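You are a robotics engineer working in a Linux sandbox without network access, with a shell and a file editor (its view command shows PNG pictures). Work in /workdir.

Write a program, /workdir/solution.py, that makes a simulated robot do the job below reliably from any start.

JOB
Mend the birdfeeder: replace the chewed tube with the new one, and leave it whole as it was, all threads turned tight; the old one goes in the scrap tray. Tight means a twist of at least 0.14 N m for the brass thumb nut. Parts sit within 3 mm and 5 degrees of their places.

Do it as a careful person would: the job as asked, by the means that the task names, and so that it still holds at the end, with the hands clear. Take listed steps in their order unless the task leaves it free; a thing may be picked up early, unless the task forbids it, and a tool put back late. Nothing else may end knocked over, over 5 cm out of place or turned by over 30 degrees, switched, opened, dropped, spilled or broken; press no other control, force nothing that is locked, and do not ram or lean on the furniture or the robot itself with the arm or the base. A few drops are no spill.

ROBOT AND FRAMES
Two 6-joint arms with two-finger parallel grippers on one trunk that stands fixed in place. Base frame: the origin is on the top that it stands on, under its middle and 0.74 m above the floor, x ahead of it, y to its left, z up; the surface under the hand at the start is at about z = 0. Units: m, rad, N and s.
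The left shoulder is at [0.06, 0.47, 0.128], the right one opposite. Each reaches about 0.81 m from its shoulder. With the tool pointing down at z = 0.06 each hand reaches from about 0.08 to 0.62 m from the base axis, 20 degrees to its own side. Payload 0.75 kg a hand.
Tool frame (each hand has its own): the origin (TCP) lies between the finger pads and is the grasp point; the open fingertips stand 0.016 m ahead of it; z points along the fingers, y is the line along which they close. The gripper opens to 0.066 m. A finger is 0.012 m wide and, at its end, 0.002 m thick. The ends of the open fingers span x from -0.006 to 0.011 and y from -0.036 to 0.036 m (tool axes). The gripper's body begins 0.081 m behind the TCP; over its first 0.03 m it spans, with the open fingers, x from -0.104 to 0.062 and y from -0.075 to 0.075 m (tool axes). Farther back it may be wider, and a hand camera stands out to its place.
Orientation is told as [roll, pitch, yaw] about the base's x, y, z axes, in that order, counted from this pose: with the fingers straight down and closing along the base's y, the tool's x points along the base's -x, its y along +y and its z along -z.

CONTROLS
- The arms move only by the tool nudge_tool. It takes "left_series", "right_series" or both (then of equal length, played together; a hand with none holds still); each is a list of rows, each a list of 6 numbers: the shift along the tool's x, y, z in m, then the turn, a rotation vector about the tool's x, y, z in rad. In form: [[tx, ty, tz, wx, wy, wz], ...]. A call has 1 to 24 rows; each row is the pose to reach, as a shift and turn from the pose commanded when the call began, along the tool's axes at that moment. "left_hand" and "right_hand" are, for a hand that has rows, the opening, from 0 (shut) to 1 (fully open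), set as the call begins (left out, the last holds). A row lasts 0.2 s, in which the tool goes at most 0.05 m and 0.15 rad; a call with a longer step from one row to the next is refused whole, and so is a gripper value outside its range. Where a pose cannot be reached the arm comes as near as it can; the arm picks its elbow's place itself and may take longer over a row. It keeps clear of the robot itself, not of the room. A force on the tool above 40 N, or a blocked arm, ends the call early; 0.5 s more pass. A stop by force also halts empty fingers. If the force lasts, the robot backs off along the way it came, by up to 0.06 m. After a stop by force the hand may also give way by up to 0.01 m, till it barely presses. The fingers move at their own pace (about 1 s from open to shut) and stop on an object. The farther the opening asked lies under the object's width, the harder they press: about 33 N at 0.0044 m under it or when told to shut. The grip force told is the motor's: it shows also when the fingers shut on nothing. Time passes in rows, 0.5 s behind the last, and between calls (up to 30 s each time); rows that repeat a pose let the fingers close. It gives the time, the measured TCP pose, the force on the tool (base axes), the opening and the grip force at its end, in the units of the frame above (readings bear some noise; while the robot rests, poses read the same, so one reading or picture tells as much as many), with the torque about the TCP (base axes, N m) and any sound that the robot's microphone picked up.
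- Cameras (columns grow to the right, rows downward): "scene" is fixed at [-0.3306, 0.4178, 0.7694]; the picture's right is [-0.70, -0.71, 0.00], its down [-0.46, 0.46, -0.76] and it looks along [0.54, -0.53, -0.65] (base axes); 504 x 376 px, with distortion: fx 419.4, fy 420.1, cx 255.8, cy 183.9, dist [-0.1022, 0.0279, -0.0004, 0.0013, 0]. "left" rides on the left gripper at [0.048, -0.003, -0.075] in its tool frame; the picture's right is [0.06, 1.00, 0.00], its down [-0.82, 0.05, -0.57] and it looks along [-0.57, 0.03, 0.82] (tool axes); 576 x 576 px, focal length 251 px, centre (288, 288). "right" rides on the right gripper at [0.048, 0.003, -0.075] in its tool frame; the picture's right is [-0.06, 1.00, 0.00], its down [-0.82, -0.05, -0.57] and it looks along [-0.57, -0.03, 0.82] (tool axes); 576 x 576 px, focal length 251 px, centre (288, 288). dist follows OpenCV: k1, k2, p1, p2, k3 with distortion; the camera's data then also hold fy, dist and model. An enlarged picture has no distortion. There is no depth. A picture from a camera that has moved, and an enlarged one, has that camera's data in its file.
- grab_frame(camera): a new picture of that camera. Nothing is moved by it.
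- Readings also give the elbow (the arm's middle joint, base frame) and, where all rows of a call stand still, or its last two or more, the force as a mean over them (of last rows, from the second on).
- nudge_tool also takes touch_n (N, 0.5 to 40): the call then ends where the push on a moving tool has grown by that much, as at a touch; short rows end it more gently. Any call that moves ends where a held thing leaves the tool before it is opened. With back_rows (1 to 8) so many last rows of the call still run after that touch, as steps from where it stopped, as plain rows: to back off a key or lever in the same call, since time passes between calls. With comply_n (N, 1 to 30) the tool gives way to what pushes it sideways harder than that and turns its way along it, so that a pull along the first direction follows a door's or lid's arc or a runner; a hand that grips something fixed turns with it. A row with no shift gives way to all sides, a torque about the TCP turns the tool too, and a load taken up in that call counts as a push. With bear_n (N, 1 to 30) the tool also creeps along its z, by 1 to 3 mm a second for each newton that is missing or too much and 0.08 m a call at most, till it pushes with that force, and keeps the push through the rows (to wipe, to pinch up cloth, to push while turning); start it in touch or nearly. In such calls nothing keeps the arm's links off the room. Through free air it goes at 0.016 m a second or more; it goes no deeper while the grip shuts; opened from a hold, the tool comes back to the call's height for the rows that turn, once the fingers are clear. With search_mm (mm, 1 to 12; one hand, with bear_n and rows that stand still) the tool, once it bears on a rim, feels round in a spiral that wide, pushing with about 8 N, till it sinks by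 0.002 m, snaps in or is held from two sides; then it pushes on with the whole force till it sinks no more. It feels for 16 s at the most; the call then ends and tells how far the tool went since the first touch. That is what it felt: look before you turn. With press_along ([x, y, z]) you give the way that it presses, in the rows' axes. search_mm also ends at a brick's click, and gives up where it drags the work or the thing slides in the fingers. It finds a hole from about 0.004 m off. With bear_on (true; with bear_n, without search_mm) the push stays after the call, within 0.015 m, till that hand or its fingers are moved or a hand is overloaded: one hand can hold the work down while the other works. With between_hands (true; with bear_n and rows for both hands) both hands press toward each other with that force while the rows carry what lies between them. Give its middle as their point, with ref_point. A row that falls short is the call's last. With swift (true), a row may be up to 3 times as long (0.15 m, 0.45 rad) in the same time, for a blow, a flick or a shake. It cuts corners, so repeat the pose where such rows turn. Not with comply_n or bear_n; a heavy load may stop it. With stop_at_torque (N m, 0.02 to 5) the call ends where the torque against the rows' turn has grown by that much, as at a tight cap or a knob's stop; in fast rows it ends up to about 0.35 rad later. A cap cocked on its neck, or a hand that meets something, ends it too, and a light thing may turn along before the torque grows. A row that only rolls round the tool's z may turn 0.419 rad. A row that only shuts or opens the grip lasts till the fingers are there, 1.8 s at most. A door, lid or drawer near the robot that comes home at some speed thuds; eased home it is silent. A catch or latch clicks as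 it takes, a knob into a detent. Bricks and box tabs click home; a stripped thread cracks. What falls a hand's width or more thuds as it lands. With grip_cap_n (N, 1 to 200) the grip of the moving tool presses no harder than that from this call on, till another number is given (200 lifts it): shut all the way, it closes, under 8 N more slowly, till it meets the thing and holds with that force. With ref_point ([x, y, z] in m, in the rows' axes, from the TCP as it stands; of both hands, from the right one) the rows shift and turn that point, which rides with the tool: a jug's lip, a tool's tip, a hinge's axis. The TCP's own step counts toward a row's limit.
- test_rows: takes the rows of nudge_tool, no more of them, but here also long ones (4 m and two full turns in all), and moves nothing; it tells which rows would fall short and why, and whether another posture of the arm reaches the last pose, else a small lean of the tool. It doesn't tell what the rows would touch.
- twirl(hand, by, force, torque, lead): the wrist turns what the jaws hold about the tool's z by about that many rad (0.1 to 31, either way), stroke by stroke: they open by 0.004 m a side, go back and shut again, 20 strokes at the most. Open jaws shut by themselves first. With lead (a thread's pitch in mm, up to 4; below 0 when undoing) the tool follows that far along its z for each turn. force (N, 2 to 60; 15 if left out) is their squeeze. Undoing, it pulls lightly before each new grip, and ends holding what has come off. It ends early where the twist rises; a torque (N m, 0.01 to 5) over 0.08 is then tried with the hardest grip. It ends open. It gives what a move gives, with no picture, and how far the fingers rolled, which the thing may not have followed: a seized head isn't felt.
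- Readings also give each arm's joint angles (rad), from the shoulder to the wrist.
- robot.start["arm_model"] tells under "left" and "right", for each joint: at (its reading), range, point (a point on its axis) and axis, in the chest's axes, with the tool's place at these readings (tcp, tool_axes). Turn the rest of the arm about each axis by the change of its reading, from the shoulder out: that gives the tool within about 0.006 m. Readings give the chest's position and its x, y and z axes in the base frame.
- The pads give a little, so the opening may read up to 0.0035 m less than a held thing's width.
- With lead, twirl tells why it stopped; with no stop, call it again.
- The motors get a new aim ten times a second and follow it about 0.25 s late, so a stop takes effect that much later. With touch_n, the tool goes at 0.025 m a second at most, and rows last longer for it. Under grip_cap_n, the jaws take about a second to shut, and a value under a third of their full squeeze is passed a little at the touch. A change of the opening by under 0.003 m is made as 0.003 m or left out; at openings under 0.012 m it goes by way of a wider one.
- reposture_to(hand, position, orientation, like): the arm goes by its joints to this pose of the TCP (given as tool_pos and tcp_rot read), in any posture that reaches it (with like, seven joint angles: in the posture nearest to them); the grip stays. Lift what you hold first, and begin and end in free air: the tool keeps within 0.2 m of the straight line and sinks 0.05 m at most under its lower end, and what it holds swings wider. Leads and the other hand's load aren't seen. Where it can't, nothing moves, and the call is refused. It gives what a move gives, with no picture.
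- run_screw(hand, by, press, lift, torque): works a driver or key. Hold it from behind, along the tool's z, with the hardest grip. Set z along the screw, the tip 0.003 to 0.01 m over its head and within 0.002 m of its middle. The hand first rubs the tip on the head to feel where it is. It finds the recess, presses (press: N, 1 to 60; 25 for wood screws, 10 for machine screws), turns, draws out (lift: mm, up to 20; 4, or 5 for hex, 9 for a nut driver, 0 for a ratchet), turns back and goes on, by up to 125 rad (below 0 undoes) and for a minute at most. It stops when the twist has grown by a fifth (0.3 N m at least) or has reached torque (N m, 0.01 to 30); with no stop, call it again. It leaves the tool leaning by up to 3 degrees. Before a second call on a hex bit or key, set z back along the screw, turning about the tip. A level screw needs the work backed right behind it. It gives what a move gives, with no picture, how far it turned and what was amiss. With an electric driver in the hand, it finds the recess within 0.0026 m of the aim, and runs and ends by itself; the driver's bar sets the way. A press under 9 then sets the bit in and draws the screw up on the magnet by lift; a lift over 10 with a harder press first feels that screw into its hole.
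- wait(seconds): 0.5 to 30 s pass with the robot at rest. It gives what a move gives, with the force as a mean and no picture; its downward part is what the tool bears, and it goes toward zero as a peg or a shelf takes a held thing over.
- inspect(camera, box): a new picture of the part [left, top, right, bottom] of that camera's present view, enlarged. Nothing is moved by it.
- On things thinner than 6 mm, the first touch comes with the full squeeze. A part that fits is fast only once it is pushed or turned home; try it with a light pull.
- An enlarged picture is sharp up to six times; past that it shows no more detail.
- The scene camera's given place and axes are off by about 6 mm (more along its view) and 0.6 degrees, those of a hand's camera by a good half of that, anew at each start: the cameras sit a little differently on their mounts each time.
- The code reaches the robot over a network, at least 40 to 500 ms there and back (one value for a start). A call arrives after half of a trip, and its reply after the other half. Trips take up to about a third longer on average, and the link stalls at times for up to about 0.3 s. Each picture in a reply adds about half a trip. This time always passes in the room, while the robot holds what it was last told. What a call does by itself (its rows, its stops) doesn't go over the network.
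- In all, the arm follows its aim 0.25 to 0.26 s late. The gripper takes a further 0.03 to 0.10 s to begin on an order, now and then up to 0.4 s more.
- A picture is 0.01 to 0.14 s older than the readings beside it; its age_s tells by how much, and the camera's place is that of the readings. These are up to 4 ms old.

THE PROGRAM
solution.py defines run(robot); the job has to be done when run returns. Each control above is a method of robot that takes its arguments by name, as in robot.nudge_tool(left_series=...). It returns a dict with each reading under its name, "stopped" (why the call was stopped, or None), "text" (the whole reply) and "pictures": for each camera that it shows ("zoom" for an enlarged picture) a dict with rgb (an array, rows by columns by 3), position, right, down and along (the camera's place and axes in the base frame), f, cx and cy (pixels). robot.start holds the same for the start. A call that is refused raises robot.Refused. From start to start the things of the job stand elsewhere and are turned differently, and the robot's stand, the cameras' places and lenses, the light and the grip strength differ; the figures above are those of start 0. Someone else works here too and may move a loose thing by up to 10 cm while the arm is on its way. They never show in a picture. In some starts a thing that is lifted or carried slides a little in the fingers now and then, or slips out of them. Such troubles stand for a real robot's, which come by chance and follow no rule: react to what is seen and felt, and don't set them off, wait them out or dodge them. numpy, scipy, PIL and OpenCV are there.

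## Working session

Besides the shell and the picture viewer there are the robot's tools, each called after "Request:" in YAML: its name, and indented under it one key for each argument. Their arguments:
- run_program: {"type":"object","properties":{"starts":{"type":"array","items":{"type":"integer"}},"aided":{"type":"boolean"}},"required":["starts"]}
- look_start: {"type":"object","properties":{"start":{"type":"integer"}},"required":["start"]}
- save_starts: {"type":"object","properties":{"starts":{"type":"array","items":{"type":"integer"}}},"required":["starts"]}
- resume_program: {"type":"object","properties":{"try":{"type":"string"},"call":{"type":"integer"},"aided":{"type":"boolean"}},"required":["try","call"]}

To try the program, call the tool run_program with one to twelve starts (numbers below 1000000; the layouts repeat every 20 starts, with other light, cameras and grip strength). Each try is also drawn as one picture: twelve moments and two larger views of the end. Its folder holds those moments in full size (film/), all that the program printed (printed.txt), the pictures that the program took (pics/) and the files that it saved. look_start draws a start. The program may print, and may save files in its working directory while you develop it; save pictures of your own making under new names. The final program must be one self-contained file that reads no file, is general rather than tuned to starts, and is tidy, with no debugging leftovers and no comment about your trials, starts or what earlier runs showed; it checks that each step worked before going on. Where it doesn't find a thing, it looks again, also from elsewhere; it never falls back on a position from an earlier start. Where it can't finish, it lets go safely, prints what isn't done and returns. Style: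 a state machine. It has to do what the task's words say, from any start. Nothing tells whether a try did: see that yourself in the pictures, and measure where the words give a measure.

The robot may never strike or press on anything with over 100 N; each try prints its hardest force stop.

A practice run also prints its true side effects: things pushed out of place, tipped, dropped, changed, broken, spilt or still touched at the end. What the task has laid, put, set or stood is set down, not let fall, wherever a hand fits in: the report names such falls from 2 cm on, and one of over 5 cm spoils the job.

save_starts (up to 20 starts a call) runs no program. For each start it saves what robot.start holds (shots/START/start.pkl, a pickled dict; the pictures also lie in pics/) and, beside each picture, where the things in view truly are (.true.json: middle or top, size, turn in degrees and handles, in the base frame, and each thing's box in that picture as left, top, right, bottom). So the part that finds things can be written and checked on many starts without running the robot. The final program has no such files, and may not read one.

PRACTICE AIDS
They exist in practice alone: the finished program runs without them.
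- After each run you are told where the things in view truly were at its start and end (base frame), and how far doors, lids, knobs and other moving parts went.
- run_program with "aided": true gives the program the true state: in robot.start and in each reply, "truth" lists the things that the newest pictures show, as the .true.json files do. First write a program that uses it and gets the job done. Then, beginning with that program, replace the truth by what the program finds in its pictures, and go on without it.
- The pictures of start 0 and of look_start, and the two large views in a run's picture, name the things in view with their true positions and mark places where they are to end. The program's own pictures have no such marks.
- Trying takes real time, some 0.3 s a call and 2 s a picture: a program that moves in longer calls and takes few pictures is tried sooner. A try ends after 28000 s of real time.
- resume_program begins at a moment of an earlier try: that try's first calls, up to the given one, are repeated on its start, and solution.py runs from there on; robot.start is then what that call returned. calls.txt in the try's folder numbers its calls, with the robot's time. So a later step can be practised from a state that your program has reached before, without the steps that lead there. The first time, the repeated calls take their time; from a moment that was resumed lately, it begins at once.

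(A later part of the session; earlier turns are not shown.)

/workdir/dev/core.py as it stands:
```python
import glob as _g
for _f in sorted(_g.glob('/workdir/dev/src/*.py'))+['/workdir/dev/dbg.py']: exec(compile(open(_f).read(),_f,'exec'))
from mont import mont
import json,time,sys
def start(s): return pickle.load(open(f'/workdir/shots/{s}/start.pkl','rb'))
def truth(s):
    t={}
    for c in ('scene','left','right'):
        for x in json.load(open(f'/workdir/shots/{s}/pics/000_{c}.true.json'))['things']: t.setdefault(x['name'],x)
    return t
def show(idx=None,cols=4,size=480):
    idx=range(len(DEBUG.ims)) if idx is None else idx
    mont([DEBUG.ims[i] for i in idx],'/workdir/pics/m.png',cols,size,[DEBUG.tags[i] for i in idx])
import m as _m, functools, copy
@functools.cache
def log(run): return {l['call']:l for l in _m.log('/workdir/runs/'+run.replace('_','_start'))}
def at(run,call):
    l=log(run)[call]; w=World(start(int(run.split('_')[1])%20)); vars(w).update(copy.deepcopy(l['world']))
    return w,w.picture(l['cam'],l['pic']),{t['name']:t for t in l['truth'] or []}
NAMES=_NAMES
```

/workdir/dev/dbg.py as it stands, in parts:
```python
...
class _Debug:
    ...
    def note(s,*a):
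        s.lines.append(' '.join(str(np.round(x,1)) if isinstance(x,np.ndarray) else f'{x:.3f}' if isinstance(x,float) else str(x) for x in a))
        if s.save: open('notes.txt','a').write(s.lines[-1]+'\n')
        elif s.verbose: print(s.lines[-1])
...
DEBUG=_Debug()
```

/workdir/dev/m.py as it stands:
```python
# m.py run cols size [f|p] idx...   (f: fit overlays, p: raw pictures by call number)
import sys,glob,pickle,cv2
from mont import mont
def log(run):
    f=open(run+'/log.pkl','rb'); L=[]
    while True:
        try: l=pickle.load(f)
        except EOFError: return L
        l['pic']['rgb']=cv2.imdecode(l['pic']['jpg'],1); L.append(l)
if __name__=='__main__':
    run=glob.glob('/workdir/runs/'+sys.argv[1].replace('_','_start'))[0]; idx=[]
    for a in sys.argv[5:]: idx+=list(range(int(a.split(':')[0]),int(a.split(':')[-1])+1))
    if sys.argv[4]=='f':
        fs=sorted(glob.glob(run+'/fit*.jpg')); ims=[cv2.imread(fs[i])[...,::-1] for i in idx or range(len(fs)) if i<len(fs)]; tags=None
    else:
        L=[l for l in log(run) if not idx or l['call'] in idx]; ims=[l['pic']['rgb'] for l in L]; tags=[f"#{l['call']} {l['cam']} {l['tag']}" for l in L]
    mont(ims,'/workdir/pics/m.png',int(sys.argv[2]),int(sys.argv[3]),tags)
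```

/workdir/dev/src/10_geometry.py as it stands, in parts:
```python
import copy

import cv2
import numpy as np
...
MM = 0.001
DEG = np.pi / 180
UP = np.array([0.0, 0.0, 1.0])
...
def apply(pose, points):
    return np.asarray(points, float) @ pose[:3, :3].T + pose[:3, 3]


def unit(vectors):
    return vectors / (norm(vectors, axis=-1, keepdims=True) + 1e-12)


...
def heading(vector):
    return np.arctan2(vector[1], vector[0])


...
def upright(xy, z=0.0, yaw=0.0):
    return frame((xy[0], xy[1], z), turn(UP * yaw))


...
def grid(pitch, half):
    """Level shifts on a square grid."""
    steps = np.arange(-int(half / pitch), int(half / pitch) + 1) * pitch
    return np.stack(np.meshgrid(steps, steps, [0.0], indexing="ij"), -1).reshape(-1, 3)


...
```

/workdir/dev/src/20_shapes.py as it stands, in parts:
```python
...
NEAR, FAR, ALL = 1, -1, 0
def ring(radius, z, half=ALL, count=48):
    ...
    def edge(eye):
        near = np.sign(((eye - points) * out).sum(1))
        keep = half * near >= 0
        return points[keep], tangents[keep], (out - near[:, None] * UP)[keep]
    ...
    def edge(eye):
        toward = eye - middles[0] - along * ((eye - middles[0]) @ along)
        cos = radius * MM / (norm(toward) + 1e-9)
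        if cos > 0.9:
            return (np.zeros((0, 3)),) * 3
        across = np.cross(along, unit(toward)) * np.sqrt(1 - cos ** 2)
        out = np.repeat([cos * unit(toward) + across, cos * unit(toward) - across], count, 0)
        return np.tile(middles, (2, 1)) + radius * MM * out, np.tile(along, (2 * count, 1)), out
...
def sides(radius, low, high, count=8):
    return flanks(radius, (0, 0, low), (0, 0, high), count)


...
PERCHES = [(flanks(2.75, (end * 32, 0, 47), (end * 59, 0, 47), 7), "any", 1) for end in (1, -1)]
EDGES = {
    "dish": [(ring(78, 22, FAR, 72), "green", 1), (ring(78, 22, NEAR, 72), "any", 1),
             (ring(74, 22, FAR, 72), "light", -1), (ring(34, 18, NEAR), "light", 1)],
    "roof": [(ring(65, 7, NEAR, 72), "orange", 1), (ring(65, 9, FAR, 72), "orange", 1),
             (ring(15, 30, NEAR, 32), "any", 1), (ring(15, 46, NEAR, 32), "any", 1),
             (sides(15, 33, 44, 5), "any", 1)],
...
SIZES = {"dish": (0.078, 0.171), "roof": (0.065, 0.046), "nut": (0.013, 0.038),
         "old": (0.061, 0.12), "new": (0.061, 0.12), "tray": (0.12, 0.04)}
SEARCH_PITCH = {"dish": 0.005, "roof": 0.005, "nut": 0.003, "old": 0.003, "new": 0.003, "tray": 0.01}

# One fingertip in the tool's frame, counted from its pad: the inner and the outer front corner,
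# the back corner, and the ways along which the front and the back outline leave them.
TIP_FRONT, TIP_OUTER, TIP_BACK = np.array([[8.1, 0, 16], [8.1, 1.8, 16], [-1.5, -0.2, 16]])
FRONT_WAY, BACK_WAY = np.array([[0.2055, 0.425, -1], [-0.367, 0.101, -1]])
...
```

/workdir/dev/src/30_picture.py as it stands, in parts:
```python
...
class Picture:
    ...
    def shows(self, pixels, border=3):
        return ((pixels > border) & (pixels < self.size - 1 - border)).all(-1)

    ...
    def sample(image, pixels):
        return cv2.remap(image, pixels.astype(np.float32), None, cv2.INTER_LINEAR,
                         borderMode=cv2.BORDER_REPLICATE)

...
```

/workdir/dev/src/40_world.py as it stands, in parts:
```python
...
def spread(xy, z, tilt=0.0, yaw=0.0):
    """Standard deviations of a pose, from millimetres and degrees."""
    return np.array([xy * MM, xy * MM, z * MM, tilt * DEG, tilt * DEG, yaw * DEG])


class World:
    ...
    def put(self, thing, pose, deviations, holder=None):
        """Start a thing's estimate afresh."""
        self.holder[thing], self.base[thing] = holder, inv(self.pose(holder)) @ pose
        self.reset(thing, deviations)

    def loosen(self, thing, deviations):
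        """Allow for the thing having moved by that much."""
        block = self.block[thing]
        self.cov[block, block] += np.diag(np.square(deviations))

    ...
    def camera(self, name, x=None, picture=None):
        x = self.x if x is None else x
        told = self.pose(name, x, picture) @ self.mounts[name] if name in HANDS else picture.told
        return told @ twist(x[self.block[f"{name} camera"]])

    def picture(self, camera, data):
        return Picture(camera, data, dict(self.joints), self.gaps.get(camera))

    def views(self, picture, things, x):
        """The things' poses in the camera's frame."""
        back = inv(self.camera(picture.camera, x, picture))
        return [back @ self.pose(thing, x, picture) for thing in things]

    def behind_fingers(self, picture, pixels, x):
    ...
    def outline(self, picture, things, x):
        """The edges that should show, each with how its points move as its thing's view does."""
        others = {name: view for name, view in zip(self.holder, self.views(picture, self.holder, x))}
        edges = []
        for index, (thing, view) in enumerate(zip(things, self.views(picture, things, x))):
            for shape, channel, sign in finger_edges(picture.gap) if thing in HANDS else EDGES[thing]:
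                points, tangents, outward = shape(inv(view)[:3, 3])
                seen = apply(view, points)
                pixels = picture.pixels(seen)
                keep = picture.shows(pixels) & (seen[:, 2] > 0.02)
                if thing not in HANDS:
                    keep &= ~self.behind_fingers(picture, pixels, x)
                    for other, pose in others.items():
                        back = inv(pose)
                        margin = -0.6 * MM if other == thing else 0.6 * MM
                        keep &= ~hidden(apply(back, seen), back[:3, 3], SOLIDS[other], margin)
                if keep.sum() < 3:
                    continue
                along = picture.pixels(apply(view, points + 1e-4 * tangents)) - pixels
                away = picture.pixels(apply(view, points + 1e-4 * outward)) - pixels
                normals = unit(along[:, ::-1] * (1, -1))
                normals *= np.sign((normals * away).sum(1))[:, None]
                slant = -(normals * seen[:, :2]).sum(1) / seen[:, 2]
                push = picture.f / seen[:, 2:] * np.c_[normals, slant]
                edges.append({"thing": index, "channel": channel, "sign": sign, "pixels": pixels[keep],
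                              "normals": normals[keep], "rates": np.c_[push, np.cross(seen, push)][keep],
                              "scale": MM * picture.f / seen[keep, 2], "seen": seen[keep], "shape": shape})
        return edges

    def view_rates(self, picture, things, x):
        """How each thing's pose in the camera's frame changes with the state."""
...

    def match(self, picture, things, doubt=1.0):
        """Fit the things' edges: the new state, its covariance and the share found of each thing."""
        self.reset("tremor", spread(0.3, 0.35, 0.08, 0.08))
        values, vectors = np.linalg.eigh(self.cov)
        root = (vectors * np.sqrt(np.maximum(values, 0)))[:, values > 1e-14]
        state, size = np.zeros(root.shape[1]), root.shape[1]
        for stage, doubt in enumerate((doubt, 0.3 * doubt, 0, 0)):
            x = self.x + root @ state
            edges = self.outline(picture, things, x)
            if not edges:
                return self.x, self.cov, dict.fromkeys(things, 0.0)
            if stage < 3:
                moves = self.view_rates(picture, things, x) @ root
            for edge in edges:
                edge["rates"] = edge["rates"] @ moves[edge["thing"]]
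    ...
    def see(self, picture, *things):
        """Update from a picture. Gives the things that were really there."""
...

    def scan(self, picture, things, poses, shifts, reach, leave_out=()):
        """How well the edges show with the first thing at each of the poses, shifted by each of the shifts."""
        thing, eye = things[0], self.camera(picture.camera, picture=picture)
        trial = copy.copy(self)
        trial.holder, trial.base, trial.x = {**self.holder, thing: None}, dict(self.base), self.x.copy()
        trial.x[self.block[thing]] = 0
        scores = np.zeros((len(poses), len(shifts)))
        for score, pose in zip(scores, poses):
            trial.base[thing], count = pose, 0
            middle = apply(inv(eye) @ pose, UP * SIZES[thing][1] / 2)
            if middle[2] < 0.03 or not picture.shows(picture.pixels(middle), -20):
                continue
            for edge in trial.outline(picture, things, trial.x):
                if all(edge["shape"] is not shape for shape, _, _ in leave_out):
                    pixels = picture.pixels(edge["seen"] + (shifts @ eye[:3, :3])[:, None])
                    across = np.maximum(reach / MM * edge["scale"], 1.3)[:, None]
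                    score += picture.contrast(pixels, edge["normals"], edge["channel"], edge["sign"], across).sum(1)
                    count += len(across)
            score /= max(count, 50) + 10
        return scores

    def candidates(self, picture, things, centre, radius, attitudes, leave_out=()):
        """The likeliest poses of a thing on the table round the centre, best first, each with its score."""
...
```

View /workdir/pics/m.png

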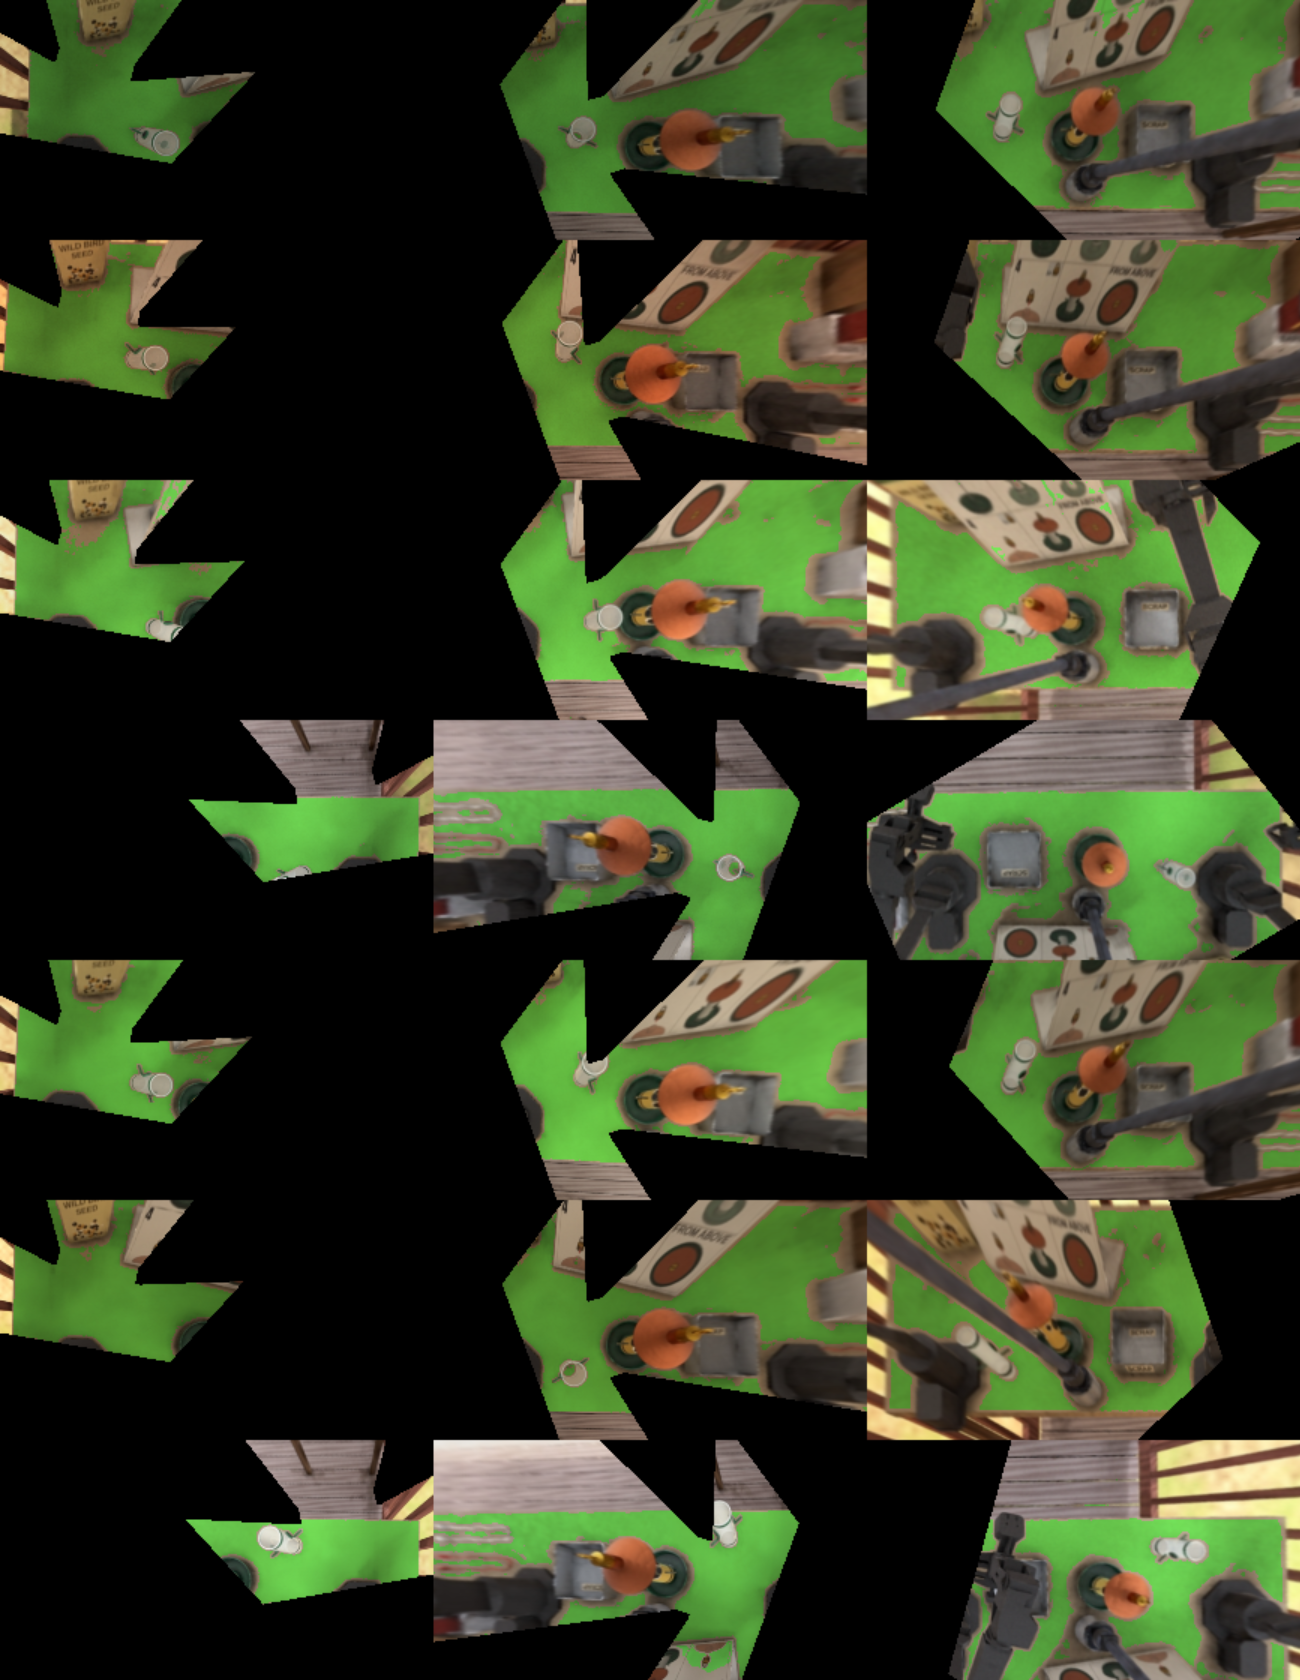

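```bash
cd /workdir/dev; python3 - <<'E'
import re
def sub(f,a,b,n=1):
    s=open(f).read(); assert a in s,(f,a); open(f,'w').write(s.replace(a,b,n))
sub('src/10_geometry.py','import copy\n','import copy\nimport enum\n')
sub('src/20_shapes.py','''(ring(34, 18, NEAR), "light", 1)],''','''(ring(34, 18, NEAR), "light", 1),
             (sides(3, 60, 160, 12), "any", 1), (sides(3, 166, 168.6, 4), "any", 1)],''')
sub('src/20_shapes.py','''"new": 0.003, "tray": 0.01}
''','''"new": 0.003, "tray": 0.01}

# How many times rougher than the turned parts an outline is.
ROUGHNESS = {"tray": 15}
''')
sub('src/40_world.py','''"scale": MM * picture.f / seen[keep, 2], "seen": seen[keep], "shape": shape})''',
'''"scale": ROUGHNESS.get(thing, 1) * MM * picture.f / seen[keep, 2],
                              "seen": seen[keep], "shape": shape})''')
sub('src/40_world.py','''reach / MM * edge["scale"], 1.3''','''reach * picture.f / edge["seen"][:, 2], 1.3''')
sub('src/40_world.py','def match(self, picture, things, doubt=1.0):','def match(self, picture, things):')
sub('src/40_world.py','enumerate((doubt, 0.3 * doubt, 0, 0))','enumerate((1, 0.3, 0, 0))')
sub('src/40_world.py','''    def scan(self''','''    def glimpse(self, picture, thing, pose):
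        """Update from the thing showing in the picture about where it would at that pose."""
        middle = UP * SIZES[thing][1] / 2
        expected = apply(self.views(picture, [thing], self.x)[0], middle)
        ray = unit(apply(inv(self.camera(picture.camera, picture=picture)) @ pose, middle))
        moves, = self.view_rates(picture, [thing], self.x)
        rates = np.cross(ray, moves[:3].T + np.cross(moves[3:].T, expected)).T
        gain = self.cov @ rates.T @ inv(rates @ self.cov @ rates.T + (1.5 * SEARCH_PITCH[thing]) ** 2 * np.eye(3))
        self.x, self.cov = self.x - gain @ np.cross(ray, expected), self.cov - gain @ rates @ self.cov

    def find_perches(self, picture, thing):
        """Turn a tube's estimate about its axis to where its perches show."""
        pose, block = self.pose(thing), self.block[thing]
        spins = [upright((0, 0), yaw=yaw) for yaw in np.arange(-90, 90, 2) * DEG]
        scores = self.scan(picture, [thing], [pose @ spin for spin in spins], np.zeros((1, 3)), 1.5 * MM,
                           leave_out=[edge for edge in EDGES[thing] if edge not in PERCHES])
        DEBUG.note("   perches", np.round(scores[::3, 0] * 100))
        spin, change = spins[scores.argmax()], np.eye(len(self.x))
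        change[block, block] = np.kron(np.eye(2), spin[:3, :3].T)
        self.base[thing], self.x, self.cov = self.base[thing] @ spin, change @ self.x, change @ self.cov @ change.T
        self.loosen(thing, spread(0, 0, 0, 3))

    def scan(self''')
E
cat > src/45_table.py <<'E'


class Table:
    """A map of the table's top: how far it was seen bare all round each of its cells."""

    PITCH = 0.01

    def __init__(self, world, pictures):
        self.cells = grid(self.PITCH, 0.8)
        sheet = self.cells.reshape(int(np.sqrt(len(self.cells))), -1, 3)
        bare = np.any([self.bare_in(world, picture, sheet) for picture in pictures], 0).astype(np.uint8)
        self.room = self.PITCH * cv2.distanceTransform(cv2.medianBlur(bare, 3), cv2.DIST_L2, 5).ravel()

    @staticmethod
    def bare_in(world, picture, cells):
        """The cells that look smooth and have the colour that prevails in front of the robot."""
        seen = apply(inv(world.camera(picture.camera, picture=picture)), cells)
        pixels = picture.pixels(seen)
        colours = cv2.GaussianBlur(picture.channels["any"], (0, 0), 1.2)
        grain = cv2.morphologyEx(colours, cv2.MORPH_GRADIENT, np.ones((3, 3))).max(2)
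        smooth = (picture.shows(pixels) & (seen[..., 2] > 0.05) & (picture.sample(grain, pixels) < 0.042)
                  & ~world.behind_fingers(picture, pixels, world.x))
        in_front = smooth & (abs(cells[..., 0] - 0.17) < 0.15) & (abs(cells[..., 1]) < 0.55)
        if not in_front.any():
            return in_front
        colours = picture.sample(colours, pixels)
        colours -= np.median(colours[in_front], 0)
        shade = colours.mean(2)
        return smooth & (norm(colours - shade[..., None], axis=2) < 0.05) & (shade > -0.35) & (shade < 0.2)
E
cat > s3.py <<'E'
from core import *
for s in list(range(11))+[19]:
    T=truth(s); out=f'{s}'
    a,b=(9,11) if s not in (4,19) else (11,9)
    w,p,t=at(f'012_{s}',a)
    c=w.candidates(p,['new'],np.array([.2,0,0]),.5,[np.eye(4)],PERCHES)
    w.put('new',c[0][1],spread(40,1)); w.glimpse(p,'new',c[0][1]); r=w.see(p,'new'); w.find_perches(p,'new'); DEBUG.ims.pop(); DEBUG.tags.pop(); w.see(p,'new')
    out+=f" {DEBUG.tags[-1]} yaw {heading(w.pose('new')[:3,0])/DEG%180:.0f} true {T['new tube']['yaw']%180:.0f}"
    w.put('new',c[1][1],spread(40,1)); w.glimpse(p,'new',c[1][1]); r=w.see(p,'new'); DEBUG.ims.pop(); out+=' false '+DEBUG.tags.pop()
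    w,p,t=at(f'012_{s}',b)
    c=w.candidates(p,['tray'],np.array([.2,0,0]),.45,[upright((0,0),0,a*DEG) for a in range(-40,50,10)])
    w.put('tray',c[0][1],spread(40,1,0,6)); w.glimpse(p,'tray',c[0][1]); r=w.see(p,'tray'); out+=' '+DEBUG.tags[-1]
    print(out)
show(range(12),4,480)
E
python3 s3.py
```

```text
0 1 #0  new:0.72 yaw 64 true 64 false 2 #0  new:0.62 3 #0  tray:1.00
1 5 #0  new:0.72 yaw 41 true 43 false 6 #0  new:0.31 7 #0  tray:1.00
2 9 #0  new:0.76 yaw 0 true 8 false 10 #0  new:0.10 11 #0  tray:1.00
3 13 #0  new:0.70 yaw 145 true 147 false 14 #0  new:0.48 15 #0  tray:0.98
4 17 #0  new:0.90 yaw 69 true 69 false 18 #0  new:0.23 19 #0  tray:1.00
5 21 #0  new:0.73 yaw 7 true 24 false 22 #0  new:0.20 23 #0  tray:1.00
6 25 #0  new:0.83 yaw 141 true 138 false 26 #0  new:0.26 27 #0  tray:1.00
7 29 #0  new:0.69 yaw 88 true 87 false 30 #0  new:0.28 31 #0  tray:0.98
8 33 #0  new:0.77 yaw 124 true 124 false 34 #0  new:0.50 35 #0  tray:1.00
9 37 #0  new:0.84 yaw 172 true 158 false 38 #0  new:0.12 39 #0  tray:1.00
10 41 #0  new:0.99 yaw 180 true 175 false 42 #0  new:0.25 43 #0  tray:1.00
19 45 #0  new:0.73 yaw 133 true 134 false 46 #0  new:0.27 47 #0  tray:0.98
```

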